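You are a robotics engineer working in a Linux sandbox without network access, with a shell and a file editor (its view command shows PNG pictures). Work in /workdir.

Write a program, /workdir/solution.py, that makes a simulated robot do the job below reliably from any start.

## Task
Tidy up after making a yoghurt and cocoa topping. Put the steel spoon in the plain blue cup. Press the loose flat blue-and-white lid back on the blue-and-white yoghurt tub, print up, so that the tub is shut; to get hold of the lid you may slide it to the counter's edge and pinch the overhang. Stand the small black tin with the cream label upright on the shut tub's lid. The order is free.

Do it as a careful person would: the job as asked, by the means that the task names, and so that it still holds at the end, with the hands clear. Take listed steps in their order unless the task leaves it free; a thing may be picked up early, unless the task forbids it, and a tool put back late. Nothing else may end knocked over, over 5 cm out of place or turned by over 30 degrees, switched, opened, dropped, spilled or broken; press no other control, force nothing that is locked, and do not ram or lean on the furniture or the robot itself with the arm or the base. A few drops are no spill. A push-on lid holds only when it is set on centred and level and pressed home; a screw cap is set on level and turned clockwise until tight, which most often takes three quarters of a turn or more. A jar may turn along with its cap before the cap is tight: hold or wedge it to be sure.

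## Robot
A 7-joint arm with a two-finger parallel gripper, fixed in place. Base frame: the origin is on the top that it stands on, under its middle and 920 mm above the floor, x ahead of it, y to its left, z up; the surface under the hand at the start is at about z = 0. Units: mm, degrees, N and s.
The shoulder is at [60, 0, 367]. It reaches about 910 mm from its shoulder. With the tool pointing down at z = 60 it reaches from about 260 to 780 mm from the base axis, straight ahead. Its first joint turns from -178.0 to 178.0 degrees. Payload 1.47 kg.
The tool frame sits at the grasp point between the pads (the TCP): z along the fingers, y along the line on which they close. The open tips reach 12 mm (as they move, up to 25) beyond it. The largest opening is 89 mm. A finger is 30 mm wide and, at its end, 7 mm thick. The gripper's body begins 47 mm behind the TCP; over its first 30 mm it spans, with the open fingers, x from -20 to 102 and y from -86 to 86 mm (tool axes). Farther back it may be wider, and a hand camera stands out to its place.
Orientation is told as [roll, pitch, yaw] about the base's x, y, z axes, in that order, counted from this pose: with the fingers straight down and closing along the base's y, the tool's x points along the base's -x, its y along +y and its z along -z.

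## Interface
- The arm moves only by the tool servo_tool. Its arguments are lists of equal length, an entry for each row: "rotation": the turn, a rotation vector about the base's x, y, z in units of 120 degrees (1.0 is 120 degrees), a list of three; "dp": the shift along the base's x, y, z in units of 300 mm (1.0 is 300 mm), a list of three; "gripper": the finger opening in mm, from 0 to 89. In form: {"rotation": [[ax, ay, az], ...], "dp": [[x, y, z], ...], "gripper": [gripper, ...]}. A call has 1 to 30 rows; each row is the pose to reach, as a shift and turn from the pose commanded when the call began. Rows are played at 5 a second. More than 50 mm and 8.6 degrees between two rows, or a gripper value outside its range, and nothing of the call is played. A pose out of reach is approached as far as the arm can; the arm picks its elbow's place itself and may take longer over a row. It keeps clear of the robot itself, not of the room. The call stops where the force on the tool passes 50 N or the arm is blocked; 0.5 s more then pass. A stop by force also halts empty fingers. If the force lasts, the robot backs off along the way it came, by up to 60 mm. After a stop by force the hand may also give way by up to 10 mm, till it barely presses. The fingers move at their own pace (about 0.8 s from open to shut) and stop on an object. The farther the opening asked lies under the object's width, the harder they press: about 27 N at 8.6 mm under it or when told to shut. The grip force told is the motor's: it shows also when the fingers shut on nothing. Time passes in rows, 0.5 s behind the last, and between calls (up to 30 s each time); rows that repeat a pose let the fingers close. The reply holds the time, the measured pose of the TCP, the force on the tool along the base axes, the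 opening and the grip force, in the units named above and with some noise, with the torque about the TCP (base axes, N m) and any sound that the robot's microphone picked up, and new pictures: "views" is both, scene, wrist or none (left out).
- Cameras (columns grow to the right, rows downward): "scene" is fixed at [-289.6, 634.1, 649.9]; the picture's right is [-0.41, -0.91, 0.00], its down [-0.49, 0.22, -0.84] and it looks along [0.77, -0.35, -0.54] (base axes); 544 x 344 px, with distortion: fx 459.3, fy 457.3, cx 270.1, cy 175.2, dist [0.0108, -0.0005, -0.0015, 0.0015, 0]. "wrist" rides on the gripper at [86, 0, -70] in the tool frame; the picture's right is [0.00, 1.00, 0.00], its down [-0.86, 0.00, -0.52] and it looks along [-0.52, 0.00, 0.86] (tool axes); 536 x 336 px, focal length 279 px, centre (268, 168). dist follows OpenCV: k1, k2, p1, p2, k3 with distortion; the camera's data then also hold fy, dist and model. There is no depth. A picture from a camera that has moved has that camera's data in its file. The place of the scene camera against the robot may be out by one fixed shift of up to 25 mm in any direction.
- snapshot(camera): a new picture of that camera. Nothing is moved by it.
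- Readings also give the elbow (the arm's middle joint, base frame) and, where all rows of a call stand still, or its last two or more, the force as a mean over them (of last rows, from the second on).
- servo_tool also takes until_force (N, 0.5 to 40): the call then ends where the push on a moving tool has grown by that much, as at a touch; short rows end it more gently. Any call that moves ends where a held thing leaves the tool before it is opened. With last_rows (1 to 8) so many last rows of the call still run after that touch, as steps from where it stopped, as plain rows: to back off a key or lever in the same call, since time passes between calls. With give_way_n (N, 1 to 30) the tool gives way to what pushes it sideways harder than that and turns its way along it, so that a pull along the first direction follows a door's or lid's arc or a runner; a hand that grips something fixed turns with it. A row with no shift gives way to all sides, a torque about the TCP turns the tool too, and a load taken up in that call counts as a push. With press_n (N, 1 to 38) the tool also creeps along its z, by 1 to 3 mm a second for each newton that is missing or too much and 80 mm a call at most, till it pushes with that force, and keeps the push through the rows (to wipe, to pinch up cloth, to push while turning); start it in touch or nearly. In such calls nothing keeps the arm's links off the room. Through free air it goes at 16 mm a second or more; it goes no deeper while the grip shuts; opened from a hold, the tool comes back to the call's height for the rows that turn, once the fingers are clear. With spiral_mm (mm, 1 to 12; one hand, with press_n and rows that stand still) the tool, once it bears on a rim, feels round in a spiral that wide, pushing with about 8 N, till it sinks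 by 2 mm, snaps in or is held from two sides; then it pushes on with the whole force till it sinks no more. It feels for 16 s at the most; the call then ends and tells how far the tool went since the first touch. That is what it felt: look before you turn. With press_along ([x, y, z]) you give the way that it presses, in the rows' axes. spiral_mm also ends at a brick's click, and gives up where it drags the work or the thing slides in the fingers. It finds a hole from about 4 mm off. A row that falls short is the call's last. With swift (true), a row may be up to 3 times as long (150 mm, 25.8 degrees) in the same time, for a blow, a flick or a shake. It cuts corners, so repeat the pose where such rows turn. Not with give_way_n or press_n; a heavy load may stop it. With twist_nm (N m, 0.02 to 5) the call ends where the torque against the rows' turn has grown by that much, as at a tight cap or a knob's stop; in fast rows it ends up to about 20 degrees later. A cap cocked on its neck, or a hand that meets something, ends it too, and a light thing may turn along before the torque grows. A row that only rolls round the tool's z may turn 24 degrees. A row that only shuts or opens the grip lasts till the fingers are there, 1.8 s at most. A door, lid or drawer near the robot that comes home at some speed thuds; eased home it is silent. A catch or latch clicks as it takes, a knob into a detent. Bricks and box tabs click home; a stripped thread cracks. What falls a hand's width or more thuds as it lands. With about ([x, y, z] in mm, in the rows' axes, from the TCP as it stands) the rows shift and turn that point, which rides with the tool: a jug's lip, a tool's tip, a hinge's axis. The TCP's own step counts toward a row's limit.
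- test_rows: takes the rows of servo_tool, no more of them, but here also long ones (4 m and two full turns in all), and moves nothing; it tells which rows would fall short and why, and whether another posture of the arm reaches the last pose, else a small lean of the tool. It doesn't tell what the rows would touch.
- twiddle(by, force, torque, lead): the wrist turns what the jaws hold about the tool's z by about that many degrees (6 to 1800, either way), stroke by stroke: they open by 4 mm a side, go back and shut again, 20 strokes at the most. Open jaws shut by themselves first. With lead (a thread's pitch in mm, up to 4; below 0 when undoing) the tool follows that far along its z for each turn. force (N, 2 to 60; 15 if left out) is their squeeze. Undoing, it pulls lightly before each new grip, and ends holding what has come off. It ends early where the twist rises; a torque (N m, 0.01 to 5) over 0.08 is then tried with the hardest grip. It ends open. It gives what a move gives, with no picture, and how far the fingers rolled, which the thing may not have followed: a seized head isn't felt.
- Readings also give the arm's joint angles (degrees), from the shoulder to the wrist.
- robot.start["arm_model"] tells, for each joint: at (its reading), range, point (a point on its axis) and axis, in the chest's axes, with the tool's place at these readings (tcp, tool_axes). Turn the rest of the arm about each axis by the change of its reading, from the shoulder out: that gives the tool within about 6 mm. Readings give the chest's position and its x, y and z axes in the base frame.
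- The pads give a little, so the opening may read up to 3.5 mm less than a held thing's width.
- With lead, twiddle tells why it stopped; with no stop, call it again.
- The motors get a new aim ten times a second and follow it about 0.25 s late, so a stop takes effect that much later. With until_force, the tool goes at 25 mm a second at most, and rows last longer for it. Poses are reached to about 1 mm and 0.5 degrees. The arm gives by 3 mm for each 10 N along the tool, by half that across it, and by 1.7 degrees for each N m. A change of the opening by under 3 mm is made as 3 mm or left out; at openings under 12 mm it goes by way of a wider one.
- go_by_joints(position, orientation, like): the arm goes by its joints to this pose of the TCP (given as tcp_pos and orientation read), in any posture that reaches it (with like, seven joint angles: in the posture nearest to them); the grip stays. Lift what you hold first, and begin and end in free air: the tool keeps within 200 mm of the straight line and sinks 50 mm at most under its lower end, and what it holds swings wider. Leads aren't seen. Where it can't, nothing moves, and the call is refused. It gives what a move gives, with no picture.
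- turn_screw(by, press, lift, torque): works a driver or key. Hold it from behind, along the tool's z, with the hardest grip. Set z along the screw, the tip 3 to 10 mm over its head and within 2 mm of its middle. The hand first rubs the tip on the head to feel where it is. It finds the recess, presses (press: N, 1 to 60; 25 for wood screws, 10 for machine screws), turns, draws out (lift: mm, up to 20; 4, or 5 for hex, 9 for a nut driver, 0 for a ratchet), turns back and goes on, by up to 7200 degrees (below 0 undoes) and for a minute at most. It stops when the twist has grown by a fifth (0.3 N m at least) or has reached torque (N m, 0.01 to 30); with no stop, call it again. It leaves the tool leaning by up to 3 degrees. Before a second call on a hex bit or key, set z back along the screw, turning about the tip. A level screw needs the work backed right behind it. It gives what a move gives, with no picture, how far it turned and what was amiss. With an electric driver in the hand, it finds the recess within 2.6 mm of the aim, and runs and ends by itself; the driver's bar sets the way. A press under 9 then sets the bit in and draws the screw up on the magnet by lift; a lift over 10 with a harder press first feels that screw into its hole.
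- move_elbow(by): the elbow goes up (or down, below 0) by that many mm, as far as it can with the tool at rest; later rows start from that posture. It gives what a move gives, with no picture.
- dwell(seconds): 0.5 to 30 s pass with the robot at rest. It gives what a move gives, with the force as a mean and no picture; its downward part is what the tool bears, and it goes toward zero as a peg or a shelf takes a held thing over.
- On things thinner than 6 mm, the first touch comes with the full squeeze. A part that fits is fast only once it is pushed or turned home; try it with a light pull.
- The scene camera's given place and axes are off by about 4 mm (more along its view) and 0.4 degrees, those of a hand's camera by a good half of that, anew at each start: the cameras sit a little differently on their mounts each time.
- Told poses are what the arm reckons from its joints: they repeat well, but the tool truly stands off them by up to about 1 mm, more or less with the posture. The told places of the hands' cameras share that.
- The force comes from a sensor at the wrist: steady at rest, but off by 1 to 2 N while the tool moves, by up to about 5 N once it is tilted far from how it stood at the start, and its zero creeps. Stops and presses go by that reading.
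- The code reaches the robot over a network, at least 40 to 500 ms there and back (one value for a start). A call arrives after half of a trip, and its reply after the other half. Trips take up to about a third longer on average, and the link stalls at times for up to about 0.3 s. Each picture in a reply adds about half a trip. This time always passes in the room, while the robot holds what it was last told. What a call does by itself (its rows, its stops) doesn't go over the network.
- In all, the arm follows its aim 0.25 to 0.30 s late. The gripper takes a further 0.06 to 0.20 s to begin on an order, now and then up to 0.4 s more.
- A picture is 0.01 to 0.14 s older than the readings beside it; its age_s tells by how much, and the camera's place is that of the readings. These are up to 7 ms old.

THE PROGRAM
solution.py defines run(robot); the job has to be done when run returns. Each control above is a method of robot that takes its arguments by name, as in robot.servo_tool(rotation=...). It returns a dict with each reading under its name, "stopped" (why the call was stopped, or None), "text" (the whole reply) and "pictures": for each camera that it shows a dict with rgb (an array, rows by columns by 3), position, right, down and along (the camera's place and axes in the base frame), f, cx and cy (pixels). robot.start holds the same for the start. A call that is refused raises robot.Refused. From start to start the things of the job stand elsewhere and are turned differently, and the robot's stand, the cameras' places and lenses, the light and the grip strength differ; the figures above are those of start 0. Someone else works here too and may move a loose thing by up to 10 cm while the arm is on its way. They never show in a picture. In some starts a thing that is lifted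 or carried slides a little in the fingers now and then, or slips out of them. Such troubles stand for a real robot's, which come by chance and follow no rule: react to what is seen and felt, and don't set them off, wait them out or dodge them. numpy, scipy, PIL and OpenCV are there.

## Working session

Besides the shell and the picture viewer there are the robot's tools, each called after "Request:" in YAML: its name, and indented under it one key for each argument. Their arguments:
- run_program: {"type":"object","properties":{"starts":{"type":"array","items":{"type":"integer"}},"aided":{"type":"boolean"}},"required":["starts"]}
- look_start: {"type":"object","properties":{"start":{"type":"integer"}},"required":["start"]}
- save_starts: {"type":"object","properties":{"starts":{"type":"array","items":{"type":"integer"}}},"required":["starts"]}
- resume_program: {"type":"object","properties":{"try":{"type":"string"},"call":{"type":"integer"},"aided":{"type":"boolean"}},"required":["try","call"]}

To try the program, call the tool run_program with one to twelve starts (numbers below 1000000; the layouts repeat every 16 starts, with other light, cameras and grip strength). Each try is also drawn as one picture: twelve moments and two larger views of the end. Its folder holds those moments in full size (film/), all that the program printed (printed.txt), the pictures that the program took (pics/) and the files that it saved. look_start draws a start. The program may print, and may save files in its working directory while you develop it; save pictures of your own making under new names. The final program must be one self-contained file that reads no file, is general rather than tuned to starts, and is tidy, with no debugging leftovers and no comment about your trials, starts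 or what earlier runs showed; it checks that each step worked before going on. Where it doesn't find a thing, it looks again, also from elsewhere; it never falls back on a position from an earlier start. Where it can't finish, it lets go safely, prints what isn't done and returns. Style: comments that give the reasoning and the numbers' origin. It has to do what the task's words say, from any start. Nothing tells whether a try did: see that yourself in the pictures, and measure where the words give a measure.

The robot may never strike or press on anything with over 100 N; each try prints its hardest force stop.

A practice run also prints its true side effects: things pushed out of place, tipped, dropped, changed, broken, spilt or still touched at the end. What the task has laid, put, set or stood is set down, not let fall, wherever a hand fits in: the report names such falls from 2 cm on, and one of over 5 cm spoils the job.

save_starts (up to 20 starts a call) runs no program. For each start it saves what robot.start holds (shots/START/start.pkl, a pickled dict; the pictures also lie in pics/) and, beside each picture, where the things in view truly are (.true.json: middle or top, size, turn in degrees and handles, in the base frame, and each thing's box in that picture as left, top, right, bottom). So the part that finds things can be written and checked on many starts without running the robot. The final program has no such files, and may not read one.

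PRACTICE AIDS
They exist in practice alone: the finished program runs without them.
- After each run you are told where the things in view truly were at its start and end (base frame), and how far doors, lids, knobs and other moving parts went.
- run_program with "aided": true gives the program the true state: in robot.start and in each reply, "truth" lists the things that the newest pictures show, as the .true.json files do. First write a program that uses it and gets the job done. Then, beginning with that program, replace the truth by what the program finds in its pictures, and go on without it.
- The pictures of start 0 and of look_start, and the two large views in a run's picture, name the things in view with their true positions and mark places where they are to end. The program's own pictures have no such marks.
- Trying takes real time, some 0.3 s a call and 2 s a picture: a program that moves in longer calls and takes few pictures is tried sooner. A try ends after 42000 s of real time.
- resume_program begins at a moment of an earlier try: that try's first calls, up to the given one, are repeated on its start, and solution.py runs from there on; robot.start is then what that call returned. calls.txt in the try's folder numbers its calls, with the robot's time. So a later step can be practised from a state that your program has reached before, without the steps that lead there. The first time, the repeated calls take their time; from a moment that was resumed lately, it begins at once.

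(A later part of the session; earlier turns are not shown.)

```bash
cd /workdir && cat src/1_core.py src/5_job.py
```

```text
"""Shut the yoghurt tub, stand the cocoa tin on it and put the spoon in the blue cup.

Things are found by fitting their shapes to pictures of the wrist camera. Every step looks, picks
one of many routes by reach and clearance, looks again from close by, acts and checks the result.
Lengths are in mm, angles in degrees and forces in N, in the base frame unless said otherwise.
"""
import warnings
from collections import namedtuple
from functools import partial
from itertools import product

import cv2
import numpy as np
from scipy import ndimage
from scipy.optimize import least_squares
from scipy.spatial.transform import Rotation

warnings.simplefilter("ignore", RuntimeWarning)     # NaN stands for "not in view" throughout

# Sizes of the things, as measured on them.
LID_R, LID_H, SKIRT_R, LABEL_R, LABEL_SUNK = 49.0, 9.5, 47.4, 33.3, 2.2
TUB_R, TUB_H, SHUT_H = 45.0, 109.0, 113.0
CUP_R, CUP_INNER_R, CUP_H, CUP_FLOOR = 46.0, 43.5, 85.0, 8.0
TIN_R, CAP_R, CAP_H = 35.0, 37.0, 88.0
KNOB_R, KNOB_H, KNOB_HEAD, STEM_R = 13.0, 115.0, 6.5, 6.5
SPOON_L, SPOON_H, BOWL_R, BOWL_Z, HANDLE_W, HANDLE_Z = 172.0, 15.0, 19.0, 9.0, 9.0, 6.0
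COUNTER_DEPTH = 590.0      # from its edge to the wall

OPEN = 89.0
FINGER_W = 30.0
CAMERA_AT = np.array([86.0, 0.0, -70.0])   # in the tool frame, from the robot's description
CAMERA_LEAN = 31.0                         # its view against the fingers: asin(0.52)
TRAVEL_Z = 310.0    # clears the tallest things (240) although a joint move may sink by 50
UP = np.array([0.0, 0.0, 1.0])


class Trouble(Exception):
    """A step did not go as meant. It may be tried again."""


# ------------------------------------------------------------------------------------ geometry

def unit(v):
    return v / np.linalg.norm(v)


def heading(az):
    a = np.radians(az)
    return np.stack([np.cos(a), np.sin(a), np.zeros_like(a)], -1)


def azimuth(v):
    return np.degrees(np.arctan2(v[1], v[0]))


def at(p, z):
    """The point at height z over or under p."""
    return np.array([p[0], p[1], z], float)


def apart(a, b):
    """Distance as seen from above."""
    return np.hypot(a[0] - b[0], a[1] - b[1])


def leaning(az, tilt):
    """Tool axes: the fingers lean from straight down towards az, with the camera on that side."""
    s, c = np.sin(np.radians(tilt)), np.cos(np.radians(tilt))
    x, z = c * heading(az) + s * UP, s * heading(az) - c * UP
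    return np.column_stack([x, np.cross(z, x), z])


def lying(az, side, dip=0.0):
    """Tool axes: one finger over the other, pointing to az; camera to the left (1) or right (-1)."""
    x, z = heading(az + 90 * side), leaning(az, 90 - dip)[:, 2]
    return np.column_stack([x, np.cross(z, x), z])


def tip_reach(opening):
    """How far the finger tips stand out beyond the TCP: they swing on links as they close."""
    return np.interp(opening, [0, 20, 45, 70, 89], [25.1, 26.4, 24.4, 19.6, 13.2])


def blend(a, b, share):
    """The pose at this share of the way from pose a to pose b. Works on stacks of poses too."""
    turn = Rotation.from_matrix(b[1] @ np.swapaxes(a[1], -1, -2)).as_rotvec()
    return a[0] + share * (b[0] - a[0]), Rotation.from_rotvec(share * turn).as_matrix() @ a[1]


def angle_between(Ra, Rb):
    return np.degrees(Rotation.from_matrix(Rb @ np.swapaxes(Ra, -1, -2)).magnitude())


# ----------------------------------------------------------------------------------------- arm

class Arm:
    """The robot's calls, in terms of poses (position, tool axes) in the base frame."""
    DOWN = np.diag([-1.0, 1.0, -1.0])   # the tool axes at orientation [0, 0, 0]

    def __init__(self, robot):
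        self.robot = robot
        self.note(robot.start)
        self.opening = min(self.width, OPEN)
        self.camera_error = np.zeros(6)

    def note(self, reply):
        self.reply = reply
        self.p = np.array(reply["tcp_pos"], float)
        self.R = Rotation.from_euler("xyz", reply["orientation"], degrees=True).as_matrix() @ self.DOWN
        self.q = np.radians(reply["joint angles"])
        self.width = reply["gripper_width"]
        self.force = np.array(reply["ft_force"], float)

    def rows(self, poses):
        turns = [Rotation.from_matrix(R @ self.R.T).as_rotvec(degrees=True) for _, R in poses]
        return dict(rotation=[(turn / 120).tolist() for turn in turns],
                    dp=[((p - self.p) / 300).tolist() for p, _ in poses],
                    gripper=[float(self.opening)] * len(poses))

    def play(self, poses, **guards):
        """Plays one row for each pose. True if a guard (until_force) ended it at a touch."""
        for first in range(0, len(poses), 30):
            self.note(self.robot.servo_tool(**self.rows(poses[first:first + 30]), **guards))
            why = self.reply["stopped"]
            if why and "until_force" in guards and "force on the tool changed" in why:
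                return True
            if why:
                raise Trouble(why)
            if any(key.startswith("out of reach") for key in self.reply):
                raise Trouble("a pose was out of reach")
        return False

    def move(self, p, R=None, step=18.0):
        """A straight move in rows of `step` mm and 5 degrees on average, eased at both ends.

        Easing makes the middle rows pi/2 times as long, which stays under 50 mm and 8.6 degrees.
        """
        here = self.p, self.R
        goal = p, self.R if R is None else R
        count = int(max(np.linalg.norm(goal[0] - self.p) / step, angle_between(self.R, goal[1]) / 5)) + 1
        shares = (1 - np.cos(np.pi * np.arange(1, count + 1) / count)) / 2
        self.play([blend(here, goal, share) for share in shares])

    def feel(self, p, force, step=2.0):
        """Goes towards p at an even pace till the tool touches something. True if it did."""
        count = int(np.linalg.norm(p - self.p) / step) + 1
        line = np.linspace(self.p, p, count + 1)[1:]
        return self.play([(point, self.R) for point in line], until_force=force)

    def grip(self, opening):
        self.opening = opening
        self.play([(self.p, self.R)] * 2)

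    def weigh(self):
        """The force on the tool, as a mean at rest."""
        self.note(self.robot.dwell(seconds=0.6))
        return np.array(self.reply["mean force"], float)

    def ease(self, unloaded):
        """Gives way, in small steps, to whatever has come to push the tool since it was `unloaded`."""
        for _ in range(7):
            push = self.weigh() - unloaded
            if np.linalg.norm(push) < 0.8:      # the reading wanders by some 0.3 N
                return
            self.move(self.p + 1.3 * unit(push))
        raise Trouble("the hand does not come free")

    def bear_down(self, force, shift=np.zeros(3), **extras):
        """Presses straight down, and drags along by `shift`. True if something snapped."""
        count = 6 + int(np.linalg.norm(shift) / 1.5)
        rows = self.rows([(self.p + share * shift, self.R) for share in np.linspace(0, 1, count)])
        self.note(self.robot.servo_tool(**rows, press_n=force, press_along=[0, 0, -1], **extras))
        return "snap" in self.reply.get("heard", "")

    def can_follow(self, stops):
        """The robot's own word on whether it reaches these poses one after the other."""
        return "would fall short" not in self.robot.test_rows(**self.rows([(s.p, s.R) for s in stops]))

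    def jump(self, p, R, q):
        """Goes by joints to a pose in free air, in the posture q. False if the robot refuses."""
        orientation = Rotation.from_matrix(R @ self.DOWN).as_euler("xyz", degrees=True)
        try:
            self.note(self.robot.go_by_joints(position=p.tolist(), orientation=orientation.tolist(),
                                              like=np.degrees(q).tolist()))
        except self.robot.Refused:
            return False
        if self.reply["stopped"]:
            raise Trouble(self.reply["stopped"])
        return True

    def picture(self, camera="wrist"):
        """A new picture. In one of the wrist camera the fingers are blanked out."""
        picture = Picture(self.robot.snapshot(camera=camera)["pictures"][camera])
        if camera == "wrist":
            picture.correct(self.camera_error)
            balls = np.array(finger_balls(self.width))
            for finger in (balls[0::2], balls[1::2]):
                hidden = picture.cover(self.p + finger[:, :3] @ self.R.T, finger[:, 3] + 1.5)
                picture.grey[hidden] = picture.blue[hidden] = np.nan
        return picture


class Kinematics:
    """Poses from joint angles and back, for many postures at once, from the robot's arm model."""
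    LEVER = 200.0   # mm of position error that weigh as much as a radian

    def __init__(self, start):
        model = start["arm_model"]
        chest, origin = np.array(start["chest axes"], float).T, np.array(start["chest position"])
        self.zero, self.limits = np.radians(model["at"]), np.radians(model["range"])
        self.points = np.array(model["point"]) @ chest.T + origin
        self.axes = np.array([unit(chest @ axis) for axis in model["axis"]])
        self.tcp = chest @ model["tcp"] + origin
        self.tool = Rotation.from_matrix(chest @ np.array(model["tool_axes"]).T).as_matrix()
        self.cross = np.array([np.cross(np.eye(3), axis) for axis in self.axes])
        self.shoulder = self.points[1]

    def forward(self, q):
        """TCP, tool axes, and a point on each joint's axis with that axis."""
        R, shift = np.tile(np.eye(3), (len(q), 1, 1)), np.zeros((len(q), 3))
        points, axes = np.empty((2, len(q), 7, 3))
        for i, K in enumerate(self.cross):
            points[:, i], axes[:, i] = R @ self.points[i] + shift, R @ self.axes[i]
            turn = (q[:, i] - self.zero[i])[:, None, None]
            R = R @ (np.eye(3) + np.sin(turn) * K + (1 - np.cos(turn)) * (K @ K))
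            shift = points[:, i] - R @ self.points[i]
        return R @ self.tcp + shift, R @ self.tool, points, axes

    def solve(self, q, p, R, steps, raise_elbow=0):
        """Damped least squares from q. Gives the angles, the miss in mm and the arm's agility."""
        for step in range(steps):
            tcp, tool, points, axes = self.forward(q)
            twist = np.cross(tool, R, axis=1).sum(2) / 2
            error = np.hstack([(p - tcp) / self.LEVER, twist])
            J = np.concatenate([np.cross(axes, tcp[:, None] - points) / self.LEVER, axes], 2)
            JJ = J.transpose(0, 2, 1) @ J
            wish = np.zeros_like(q)     # the third joint at zero puts the elbow on top
            wish[:, 2] = -0.5 * q[:, 2] * (step < raise_elbow)
            rest = error - (wish[:, None] @ J)[:, 0]
            change = wish + (J @ np.linalg.solve(JJ + 0.003 * np.eye(6), rest[..., None]))[..., 0]
            change /= np.maximum(1, np.abs(change).max(1, keepdims=True) / 0.4)
            q = np.clip(q + change, *self.limits.T)
        miss = self.LEVER * (np.linalg.norm(error, axis=1) + np.linalg.norm(tool - R, axis=(1, 2)) / 2)
        return q, miss, np.sqrt(np.abs(np.linalg.eigvalsh(JJ)[:, 0]))

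    def guesses(self, p):
        """Postures to solve from: elbow up and facing p, with the wrist in its various ways."""
        wrists = np.radians([(j5, j6, j7) for j5, j6 in ((0, 60), (-90, 70), (90, 70), (0, -40))
                             for j7 in (-110, 0, 110)])
        q = np.zeros((len(p), len(wrists), 7))
        q[..., 0] = np.arctan2(p[:, 1] - self.shoulder[1], p[:, 0] - self.shoulder[0])[:, None]
        q[..., 1], q[..., 3], q[..., 4:] = np.radians(25), np.radians(100), wrists
        return q


# ----------------------------------------------------------------------------------------- job

SEE = {"lid": see_lid, "tub": see_tub, "cup": see_cup, "tin": see_tin, "spoon": see_spoon}
SURE = 0.62     # the things score 0.7 to 1 in a clear view, their look-alikes under 0.6


class Job:
    def __init__(self, robot):
        self.robot, self.arm, self.room = robot, Arm(robot), Room()
        self.kinematics = Kinematics(robot.start)
        self.planner = Planner(self.kinematics, self.room)
        self.known = {}       # name -> its newest sighting
        self.done = set()     # the things that are where they belong
        self.missed = {}      # name -> where a close look failed to show it
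        self.trail = []       # the stops that lead back to free air
        self.taken_at = None  # the stop of the trail at which the held thing was taken
        self.taken_width = 0.0
        self.last_view = None
        self.presses = 0

    # ---- getting about

    def enter(self, plans, what):
        """Goes to the start of the best plan that the robot can follow, and returns its route."""
        for plan in plans[:10]:
            entry = plan.route.stops[0]
            if self.arm.jump(entry.p, entry.R, plan.first):
                if abs(self.arm.opening - entry.opening) > 1:
                    self.arm.grip(entry.opening)
                if len(plan.route.stops) == 1 or self.arm.can_follow(plan.route.stops[1:]):
                    self.trail = [entry]
                    return plan.route
        raise Trouble(f"there is no clear way to {what}")

    def plan(self, routes):
        return self.planner.rank(routes, self.arm.q, by_joints=True)

    def plan_on(self, stop, q, routes):
        """Plans for going on from a stop, at which the arm has the joint angles q."""
        return self.planner.rank([r._replace(stops=[stop] + r.stops) for r in routes], q, by_joints=False)

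    def plan_fetch(self, picks, places):
        """Ranks the best ways to take a thing by how well it can then be put down."""
        plans = []
        for pick in self.plan(picks)[:30]:
            sequel = self.plan_on(pick.route.stops[-1], pick.last, places(*pick.route.choice))
            if sequel:
                plans.append(pick._replace(cost=pick.cost + sequel[0].cost, sequel=sequel[0].route))
            if len(plans) == 6:
                break
        return sorted(plans, key=lambda plan: plan.cost)

    def visit(self, *stops):
        for stop in stops:
            self.arm.move(stop.p, stop.R)
            self.trail.append(stop)

    def creep(self, stop, step=3.0):
        """The last stretch to a thing, on which the hand should meet nothing."""
        if self.arm.feel(stop.p, 6.0, step):
            raise Trouble("the hand met something on its way")
        self.trail.append(stop)

    def take(self, name, least, most):
        self.taken_at, self.taken_width = self.trail[-1], 0.0
        self.arm.grip(0.0)
        self.taken_width = self.arm.width
        if not least <= self.arm.width <= most:
            raise Trouble(f"the fingers did not close on the {name}")

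    def let_go(self, way_out, step=15.0):
        """Opens the fingers and leaves by these stops."""
        self.taken_at, self.trail = None, way_out[::-1]
        self.arm.grip(way_out[0].opening)
        self.leave(step)

    def release(self, stop):
        """Parts the fingers a little, and sinks them to the stop before they open.
< truncated lines 334-519 >
...s)[:10]:
            if self.arm.can_follow(plan.route.stops[1:]):
                self.visit(plan.route.stops[1])
                return plan.route.choice
        raise Trouble(f"there is no clear way to {what}")

    def azimuths(self, target, spread):
        """Ways to come at a target: round the one from the robot and the one from the counter's edge."""
        middle = azimuth(unit(at(target - self.kinematics.shoulder, 0)) + self.room.edge.inward)
        return middle + np.arange(-spread, spread + 1, 10.0)

    # ---- the lid

    def push_lid(self, lid):
        edge = self.room.edge
        out = azimuth(-edge.inward)

        def price(az, length, lean):
            goal = lid.p + length * heading(az)
            room_to_pinch = edge.into_aisle(goal - 400 * edge.inward)
            return abs(az - out) / 5 + lean / 8 + max(200 - room_to_pinch, 0) / 8 + 25 * (edge.inside(goal) > OVERHANG_AT + 1)

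        pushes = [(out + turn, (edge.inside(lid.p) - OVERHANG_AT) / np.cos(np.radians(turn))) for turn in range(-60, 61, 10)]
        pushes += [(out + turn, 70.0) for turn in (-110, -90, 90, 110)]    # aside first, if it is hemmed in
        choices = [(*push, lean) for push in pushes for lean in (0, 14, 28)]
        route = self.enter(self.plan(routes_for(push_stops, lid.p, choices, price)), "push the lid")
        self.visit(route.stops[1])
        lid = self.glance("lid")
        over, behind, pushed, *way_out = push_stops(lid.p, *route.choice)[2:]
        self.visit(over)
        self.creep(behind)
        if self.arm.feel(pushed.p, 8.0, step=5.0):
            self.trail[2:] = [over._replace(p=self.arm.p + 60 * UP)]
            raise Trouble("the lid does not slide")
        self.remember("lid", lid._replace(p=lid.p + route.choice[1] * heading(route.choice[0])))
        self.trail = way_out[::-1]
        self.leave()

    def sight_hold(self, picture):
        hold = see_held_lid(picture, self.arm.p, self.arm.R)
        if hold is None or hold.droop > 20:
            raise Trouble("the lid sits badly in the fingers")
        return hold

    def check_tub(self, picture):
        """A check only: seen from the side, the tub's distance is too unsure to aim by."""
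        tub = self.known["tub"]
        self.confirm("tub", tub if tub_stands_at(picture, tub.p) else None)

    def cover_tub(self, lid):
        inward, tub = azimuth(self.room.edge.inward), self.known["tub"].p

        def places(az, side, inwards, hold=MEANT_HOLD):
            return routes_for(cover_stops, tub, [(way, side * lid.way[2], hold) for way in self.azimuths(tub, 90)])

        choices = [(inward + turn, side, inwards) for turn in range(-30, 31, 10) for side in (1, -1) for inwards in (50, 0)]
        picks = routes_for(pinch_stops, lid, choices, lambda az, side, inwards: abs(az - inward) / 10 + 4 * (not inwards))
        route = self.enter(self.plan_fetch(picks, places), "pinch the lid")
        _, look, before, grip, *lifted = route.stops
        self.visit(look)
        self.glance("lid")      # a check only: this view is too flat to aim by
        self.visit(before)
        self.creep(grip)
        self.take("lid", 6.0, 12.0)
        self.visit(*lifted)
        del self.room.things["lid"]
        az, side, hold = self.carry(places(*route.choice, self.sight_hold(self.arm.picture())), "the tub")
        for stage in (1, 2):
            self.visit(cover_stops(tub, az, side, hold)[stage])
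            picture = self.arm.picture()
            hold = self.sight_hold(picture)
            self.check_tub(picture)
        over, low, hooked, free, *way_out = cover_stops(tub, az, side, hold)[2:]
        self.visit(over)
        # The tub tips at about 2 N and would fling the lid off as it rocked back, so nothing may bear on it.
        unloaded = self.arm.weigh()
        for stop in (low, hooked):
            self.arm.feel(stop.p, 2.0)
            self.arm.ease(unloaded)
        if self.arm.p[2] > hooked.p[2] + 9:
            raise Trouble("the lid does not come down on the tub")
        self.check_tub(self.arm.picture())
        self.remember("lid", Sighting(1.0, at(tub, SHUT_H), UP))
        self.taken_at, self.trail, self.arm.opening = None, way_out[::-1], free.opening
        self.arm.move(self.arm.p + free.p - hooked.p, step=1.0)
        self.arm.ease(unloaded)
        self.let_go([stop._replace(p=stop.p + self.arm.p - free.p) for stop in way_out], step=4.0)

    def press_lid(self, lid, in_doubt):
        choices = [(az, tilt) for az in self.azimuths(lid.p, 90)[::2] for tilt in (10, 20, 30, 40)]
        route = self.enter(self.plan(routes_for(press_stops, lid.p, choices, lambda az, tilt: tilt / 15)), "press the lid")
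        _, high, over, seated = route.stops
        self.visit(high, over)
        if not self.arm.feel(seated.p - 8 * UP, 2.0):
            raise Trouble("the lid is not on the tub")
        # A lid that is off by a millimetre or more rides on the rim, 3 mm too high. Under a light
        # finger it slides there without tipping the tub, and drops in as it passes the middle.
        shut = False
        if in_doubt or self.arm.p[2] > seated.p[2] + 1.2:
            shut |= self.arm.bear_down(3, at(self.known["tub"].p - lid.p, 0))
        if in_doubt or self.arm.p[2] > seated.p[2] + 1.2:
            shut |= self.arm.bear_down(3, spiral_mm=10 if in_doubt else 6)
        # The arm bends sideways under load, so the force rises and falls by steps, giving way.
        # A stretched arm counts as blocked after a call of over 28 N, so the top force comes at once.
        for force in (12, 20, 27, 38):
            shut |= self.arm.bear_down(force, give_way_n=1)
            if self.arm.reply["stopped"] or (shut and force >= 20):
                break
        for force in (28, 19, 11, 5, 1.5):
            if force < self.arm.force[2]:
                self.arm.bear_down(force, give_way_n=1)
        if shut:
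            self.done.add("lid")
        self.arm.move(self.arm.p + 35 * UP)
        self.trail.pop()
        self.leave()

    def shut_tub(self):
        for _ in range(8):
            lid = self.find("lid")
            if self.covered():
                self.press_lid(lid, in_doubt=self.presses > 0)
                self.presses += 1
            elif self.room.edge.inside(lid.p) > OVERHANG_AT + 5:
                self.push_lid(lid)
            else:
                self.find("tub")
                self.cover_tub(lid)
            if "lid" in self.done:
                return

    # ---- the spoon

    def spoon_in_cup(self):
        cup = self.find("cup")
        way = None if best(see_spoon(self.last_view), 0.8) else see_handle_in_cup(self.last_view, cup.p)
        if way is not None:
            self.remember("cup", cup._replace(way=way))
            self.room.things.pop("spoon", None)
            self.done.add("spoon")
        return way is not None

    def spoon_routes(self):
        """The routes that take the spoon, and a function that gives those that put it in the cup."""
        spoon, cup = self.known["spoon"], self.known["cup"].p

        def price(az, tilt, aside, carry_z):    # the handle is best left pointing away from later work
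            later = [self.known[name].p for name in ("tin", "tub") if name in self.known and "tin" not in self.done]
            return tilt / 8 + sum(max(220 - apart(cup + 80 * heading(az), place), 0) / 10 for place in later)

        def places(askew, carry_z):
            choices = [(az, tilt, aside, carry_z) for az in self.azimuths(cup, 120)[::2] for tilt in (55, 63) for aside in (-90, 90)]
            return routes_for(dip_stops, cup, choices, price)

        choices = [(askew, z) for askew in (0, -6, 6) for z in (260, 330)]
        return routes_for(spoon_stops, spoon, choices, lambda askew, z: abs(askew) + z / 50), places

    def stow_spoon(self):
        if self.spoon_in_cup():
            return
        self.find("spoon")
        picks, places = self.spoon_routes()
        route = self.enter(self.plan_fetch(picks, places), "the spoon")
        self.visit(route.stops[1])
        over, grip, lifted = spoon_stops(self.glance("spoon"), *route.choice)[2:]
        self.visit(over)
        self.glance("spoon")    # a check only: this view is too flat to aim by
        # The handle is only 3 mm thick, so the tips first feel for the counter.
        self.arm.feel(grip.p - 3 * UP, 2.5)
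        self.visit(grip._replace(p=self.arm.p + 1.2 * UP))
        self.take("spoon", 2.0, 12.0)
        self.visit(lifted)
        del self.room.things["spoon"]
        choice = self.carry(places(*route.choice), "the cup")
        high, over, down, *way_out = dip_stops(self.glance("cup").p, *choice)[1:]
        self.visit(high)
        if self.arm.feel(over.p, 3.0, step=5.0):
            raise Trouble("the spoon did not go into the cup")
        self.arm.feel(down.p - 8 * UP, 1.5)
        self.let_go(way_out)
        if not self.spoon_in_cup():
            raise Trouble("the spoon does not show in the cup")

    # ---- the tin

    def tin_on_tub(self):
        """Its whole foot must be over the lid."""
        tin, lid = self.find("tin").p, self.known["lid"].p
        if tin[2] > SHUT_H + CAP_H and apart(tin, lid) < LID_R - TIN_R:
            self.done.add("tin")
            return True
        return False

    def tin_routes(self):
        """The routes that take the tin, and a function that gives those that stand it on the lid."""
        tin, lid = self.known["tin"].p, self.known["lid"].p

        def places(az, tilt, carry_z, grasp=None):
            # A tin that has pivoted wants an almost level hand. Failing that, it rights itself from a lean.
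            grasp = grasp or Grasp(*TIN_GRIP, tilt)
            tilts = {min(grasp.tilt, most) for most in (90, 80, 70)}
            choices = list(product(self.azimuths(lid, 90), tilts, (1, -1), [carry_z], [grasp]))
            return routes_for(stack_stops, lid, choices, lambda way, final, *_: 2 * (grasp.tilt - final))

        choices = [(az, tilt, z) for az in self.azimuths(tin, 70) for tilt in (36, 42, 48, 54, 60, 66) for z in (245, 290)]
        return routes_for(tin_stops, tin, choices, lambda az, tilt, z: abs(tilt - 54) / 6 + z / 50), places

    def sight_grasp(self, last):
        return see_held_tin(self.arm.picture(), self.arm.p, self.arm.R, last)

    def stand_tin(self):
        if "lid" not in self.done or self.tin_on_tub():
            return
        tin = self.known["tin"].p
        if tin[2] < SHUT_H + CAP_H:     # else it stands on the lid, off the middle, and hides it
            self.find("lid")
        picks, places = self.tin_routes()
        route = self.enter(self.plan_fetch(picks, places), "the tin")
        for stage in (1, 2):
            self.visit(tin_stops(tin, *route.choice)[stage])
            tin = self.glance("tin").p
        grip, *lifted = tin_stops(tin, *route.choice)[3:]
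        self.creep(grip, step=5.0)
        self.take("tin", 64.0, 72.5)
        self.visit(*lifted)
        del self.room.things["tin"]
        self.set_tin_down(partial(places, *route.choice), Grasp(*TIN_GRIP, route.choice[1]))
        if not self.tin_on_tub():
            raise Trouble("the tin does not stand on the middle of the lid")

    def set_tin_down(self, places, grasp):
        """The tin may slip at any time. If it has by the time it touches, it is lifted and aimed anew."""
        lid, grasp = self.known["lid"].p, self.sight_grasp(grasp)
        for _ in range(4):
            choice = self.carry(places(grasp), "the tub")
            self.glance("lid")      # a check only: the look from above is the better one
            over, down, free, *way_out = stack_stops(lid, *choice)[1:]
            self.visit(over)
            touched = self.arm.feel(down.p - 8 * UP, 2.5)
            meant, grasp = grasp, self.sight_grasp(grasp)
            if grasp is meant:
                break
            self.visit(over._replace(p=over.p + 20 * UP))
        if not touched or self.arm.p[2] > down.p[2] + 8:
            raise Trouble("the tin did not come down on the lid")
        self.remember("tin", Sighting(1.0, lid + KNOB_H * UP))
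        self.trail = way_out[::-1]
        self.release(free)
        self.leave()

    # ---- the whole

    def foresee(self, routes, **changes):
        """The best plan for these routes if things had other shapes; one of endless cost if none."""
        things = self.room.things
        self.room.things = {name: parts for name, parts in {**things, **changes}.items() if parts}
        plans = self.plan_fetch(*routes)
        self.room.things = things
        return plans[0] if plans else Plan(np.inf, None, None, None)

    def tin_goes_first(self):
        """The spoon's handle may bar the way to the tin, and the tall stack that to the spoon or cup."""
        if self.done != {"lid"} or len(self.known) < len(SEE):
            return False
        spoon_now, tin_now = self.foresee(self.spoon_routes()), self.foresee(self.tin_routes())
        if spoon_now.route is None:
            return True
        cup = self.known["cup"]._replace(way=heading(spoon_now.sequel.choice[0]))
        tin_later = self.foresee(self.tin_routes(), cup=shapes("cup", cup), spoon=[])
        spoon_later = self.foresee(self.spoon_routes(), tin=shapes("tin", Sighting(1.0, self.known["lid"].p + KNOB_H * UP)))
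        return tin_now.cost + spoon_later.cost + 5 < spoon_now.cost + tin_later.cost

    def look_over(self):
        """A last look at the spoon and the tin: the one may have been upset while the other was seen to."""
        for name, in_place in (("spoon", self.spoon_in_cup), ("tin", self.tin_on_tub)):
            if name in self.done and not in_place():
                self.done.remove(name)

    def attempt(self, step):
        """Runs a step. Besides Trouble, a picture in which nothing can be fitted may end it."""
        try:
            return step()
        except (Trouble, self.robot.Refused, ValueError, LookupError, cv2.error) as trouble:
            print(f"{step.__name__}: {trouble}")
            self.recover()


TASKS = {"lid": "the lid is not pressed on the tub", "spoon": "the spoon is not in the cup", "tin": "the tin is not on the tub"}


def run(robot):
    job = Job(robot)
    for _ in range(6):
        if job.room.clutter is None:
            job.attempt(job.get_bearings)
        if job.room.clutter is None:
            continue
        steps = [("spoon", job.stow_spoon), ("tin", job.stand_tin)]
        if "lid" not in job.done:
            job.attempt(job.shut_tub)
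        for name, step in steps[::-1] if job.attempt(job.tin_goes_first) else steps:
            if name not in job.done:
                job.attempt(step)
        if job.done == set(TASKS):
            job.attempt(job.look_over)
        if job.done == set(TASKS):
            print("All is done.")
            return
    print("Not done:", "; ".join(text for name, text in TASKS.items() if name not in job.done))
```

```bash
cd /workdir && sed -n 72,270p src/5_job.py
```

```text
        """Opens the fingers and leaves by these stops."""
        self.taken_at, self.trail = None, way_out[::-1]
        self.arm.grip(way_out[0].opening)
        self.leave(step)

    def release(self, stop):
        """Parts the fingers a little, and sinks them to the stop before they open.

        A tin that has slipped hangs on them by its cap, and would follow one of them as they open.
        """
        self.taken_at = None
        self.arm.grip(self.arm.width + 6)
        self.arm.feel(stop.p, 6.0)
        self.arm.grip(stop.opening)

    def leave(self, step=18.0):
        """Goes back along the trail. What is still held is put back where it was taken."""
        while self.trail:
            stop = self.trail.pop()
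            if stop is self.taken_at:
                self.arm.feel(stop.p, 4.0)
                self.release(stop)
            else:
                self.arm.move(stop.p, stop.R, step)
                step = 18.0

    def recover(self):
        """Gets the hand empty and into free air after any trouble."""
        if any(word in (self.arm.reply.get("stopped") or "") for word in ("force", "blocked")):
            self.room.bumps.append(Stop(self.arm.p, self.arm.R))
        for _ in range(len(self.trail) + 2):
            try:
                if self.taken_at is not None and self.arm.width < max(self.taken_width - 20, 1.5):
                    # It has slipped out and may lie on the trail now, so the way out is straight up.
                    inwards = 30 * unit(self.kinematics.shoulder - self.arm.p)
                    self.trail = [Stop(at(self.arm.p + inwards, max(self.arm.p[2], TRAVEL_Z)), self.arm.R)]
                    self.taken_at = None
                    if self.arm.width > 1.5:    # the fingers may be on the knob of the fallen tin
                        self.arm.grip(OPEN)
                return self.leave()
            except Trouble:
                continue

    # ---- looking

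    def remember(self, name, sighting):
        self.known[name] = sighting
        self.room.things[name] = shapes(name, sighting)
        if name == "lid" and self.covered() and ("tub" not in self.known or apart(self.known["tub"].p, sighting.p) > 22):
            self.remember("tub", Sighting(sighting.score, at(sighting.p, TUB_H)))
        return sighting

    def covered(self):
        return "lid" in self.known and self.known["lid"].p[2] > TUB_H

    def view(self, target, height=TRAVEL_Z + 110):
        """A picture from over the target, or from as near to that as the arm reaches."""
        self.enter(self.plan(view_routes(target, height, self.kinematics.shoulder)), "a place to look from")
        self.trail, self.last_view = [], self.arm.picture()
        return self.last_view

    def on_counter(self, sightings):
        return (s for s in sightings if self.room.edge is None or -25 < self.room.edge.inside(s.p) < COUNTER_DEPTH)

    def take_stock(self, pictures, names):
        """Notes where these things show best; views from straight above count most."""
        for name in names:
            seen = [s._replace(score=s.score - picture.slant(s.p) / 400)
                    for picture in pictures for s in self.on_counter(SEE[name](picture)) if s.score >= SURE]
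            if seen:
                self.remember(name, best(seen, 0))
        if self.room.clutter is not None:
            for picture in pictures:
                self.room.clutter.add(picture, [part for parts in self.room.things.values() for part in parts])
            self.room.clutter.update()

    def loose(self):
        """The things that are still to be kept track of."""
        settled = self.done | ({"tub"} if self.covered() else set()) | ({"cup"} if "spoon" in self.done else set())
        return [name for name in SEE if name not in settled]

    def survey(self, spread=1.0):
        """Pictures of the counter from its edge to its back, 600 mm to each side of the lid's place."""
        edge, pictures = self.room.edge, []
        for along, inside in ((400, 150), (300, 430), (100, 430), (-100, 430), (-300, 430), (-400, 220), (-150, 150), (130, 150)):
            try:
                pictures.append(self.view(edge.point + spread * (along * edge.along + inside * edge.inward), 500))
            except Trouble:
                continue    # that place is under the robot or far out of its reach
        return pictures

    def first_sight_of_lid(self):
        """The lid from above. The fixed camera gives hints; failing that, the arm looks round."""
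        pictures = [self.arm.picture(), self.arm.picture("scene")]
        hints = sorted((peak for picture in pictures for peak in best_places(picture, lid_look, LID_H)), key=lambda peak: -peak[0])
        ahead = azimuth(self.arm.p - self.kinematics.shoulder)
        around = [at(self.kinematics.shoulder + 480 * heading(ahead + turn), LID_H) for turn in (0, 35, -35, 70, -70)]
        for place, height in [(hint, TRAVEL_Z + 110) for _, hint in hints[:3]] + [(place, 600) for place in around]:
            try:
                picture = self.view(place, height)
                lid = best(see_lid(picture), SURE)
                if lid and picture.slant(lid.p) > 10:
                    picture = self.view(lid.p)
                    lid = best(see_lid(picture), SURE)
            except Trouble:
                continue
            if lid:
                return self.remember("lid", lid), picture
        raise Trouble("the lid is nowhere to be seen")

    def calibrate(self):
        """Sights the lid's label from two sides and two heights, to learn how the camera sits."""
        lid, pictures, labels = self.known["lid"].p, [], []
        away = azimuth(lid - self.kinematics.shoulder)

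        def stops(_, yaw, low):
            R = leaning(away + yaw, CAMERA_LEAN)
            return [Stop(at(lid + aside * R[:, 1], z) - R @ CAMERA_AT, R)
                    for aside, z in ((-130, TRAVEL_Z + 110), (0, low), (130, TRAVEL_Z + 110))]

        for side in (1, -1):
            choices = [(side * yaw, low) for yaw in (90, 70, 50, 30) for low in (230, 270, 330)]
            route = self.enter(self.plan(routes_for(stops, None, choices, lambda yaw, low: (low - abs(yaw)) / 10)), "the lid")
            for stop in route.stops:
                self.trail = [route.stops[0]]
                self.arm.move(stop.p, stop.R)
                picture = self.arm.picture()
                label = best(see_lid(picture, [LID_H], near=lid, within=130), 0.8)
                if label:
                    pictures.append(picture)
                    labels.append(self.remember("lid", label).p)
            self.trail = []
        error = camera_error(pictures, labels) if len(labels) >= 4 else None
        if error is None:
            raise Trouble("the sightings of the lid disagree")
        self.arm.camera_error = error
        return pictures

    def get_bearings(self):
        lid, picture = self.first_sight_of_lid()
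        self.room.edge = Edge([picture], lid.p)
        pictures = self.survey()
        self.room.edge = Edge(pictures + [picture], lid.p)
        self.take_stock(pictures + [picture], ["tub", "cup", "tin", "spoon"])
        pictures += self.calibrate()
        self.room.edge = Edge([picture.correct(self.arm.camera_error) for picture in pictures], lid.p)
        self.room.clutter = Clutter(self.room.edge)
        self.take_stock(pictures, [])

    def find(self, name):
        """Where a thing is now, from straight above. Looks round, from ever new places, if it has gone."""
        spreads = [1.0, 0.8, 0.6]
        for _ in range(8):
            if name in self.known:
                aim = self.known[name].p
                picture = self.view(aim, max(TRAVEL_Z + 110, aim[2] + 250))
                seen = best(self.on_counter(SEE[name](picture)), SURE)
                self.take_stock([picture], [other for other in self.loose() if other != name])
                if seen and np.linalg.norm(self.remember(name, seen).p - aim) < 40:
                    return seen
                if seen:
                    continue
                del self.known[name]
                self.room.things.pop(name, None)
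            if not spreads:
                break
            self.take_stock(self.survey(spreads.pop(0)), {name, *self.loose()})
        raise Trouble(f"the {name} is nowhere to be seen")

    def confirm(self, name, seen):
        """Takes in what a close look showed of a thing that should be where it was.

        If it does not show, the step starts over from above. Should it then be found at the same
        place, it is only hidden from this side, and the look from above holds.
        """
        before = self.known[name]
        if seen is None:
            if name in self.missed and apart(self.missed[name], before.p) < 6:
                return before
            self.missed[name] = before.p
            raise Trouble(f"the {name} is not where it was")
        self.remember(name, seen)
        if apart(seen.p, before.p) > 10 or (seen.way is not None and seen.way @ before.way < 0.98):
            raise Trouble(f"the {name} has been moved")
        return seen

    def glance(self, name):
        return self.confirm(name, best(SEE[name](self.arm.picture(), near=self.known[name].p, within=130)))

    def carry(self, routes, what):
        """Carries what is held to the first stop of the best route from here, and gives its choice."""
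        here = self.trail[-1]._replace(p=self.arm.p, R=self.arm.R)
        for plan in self.plan_on(here, self.arm.q, routes)[:10]:
            if self.arm.can_follow(plan.route.stops[1:]):
                self.visit(plan.route.stops[1])
                return plan.route.choice
        raise Trouble(f"there is no clear way to {what}")

    def azimuths(self, target, spread):
```

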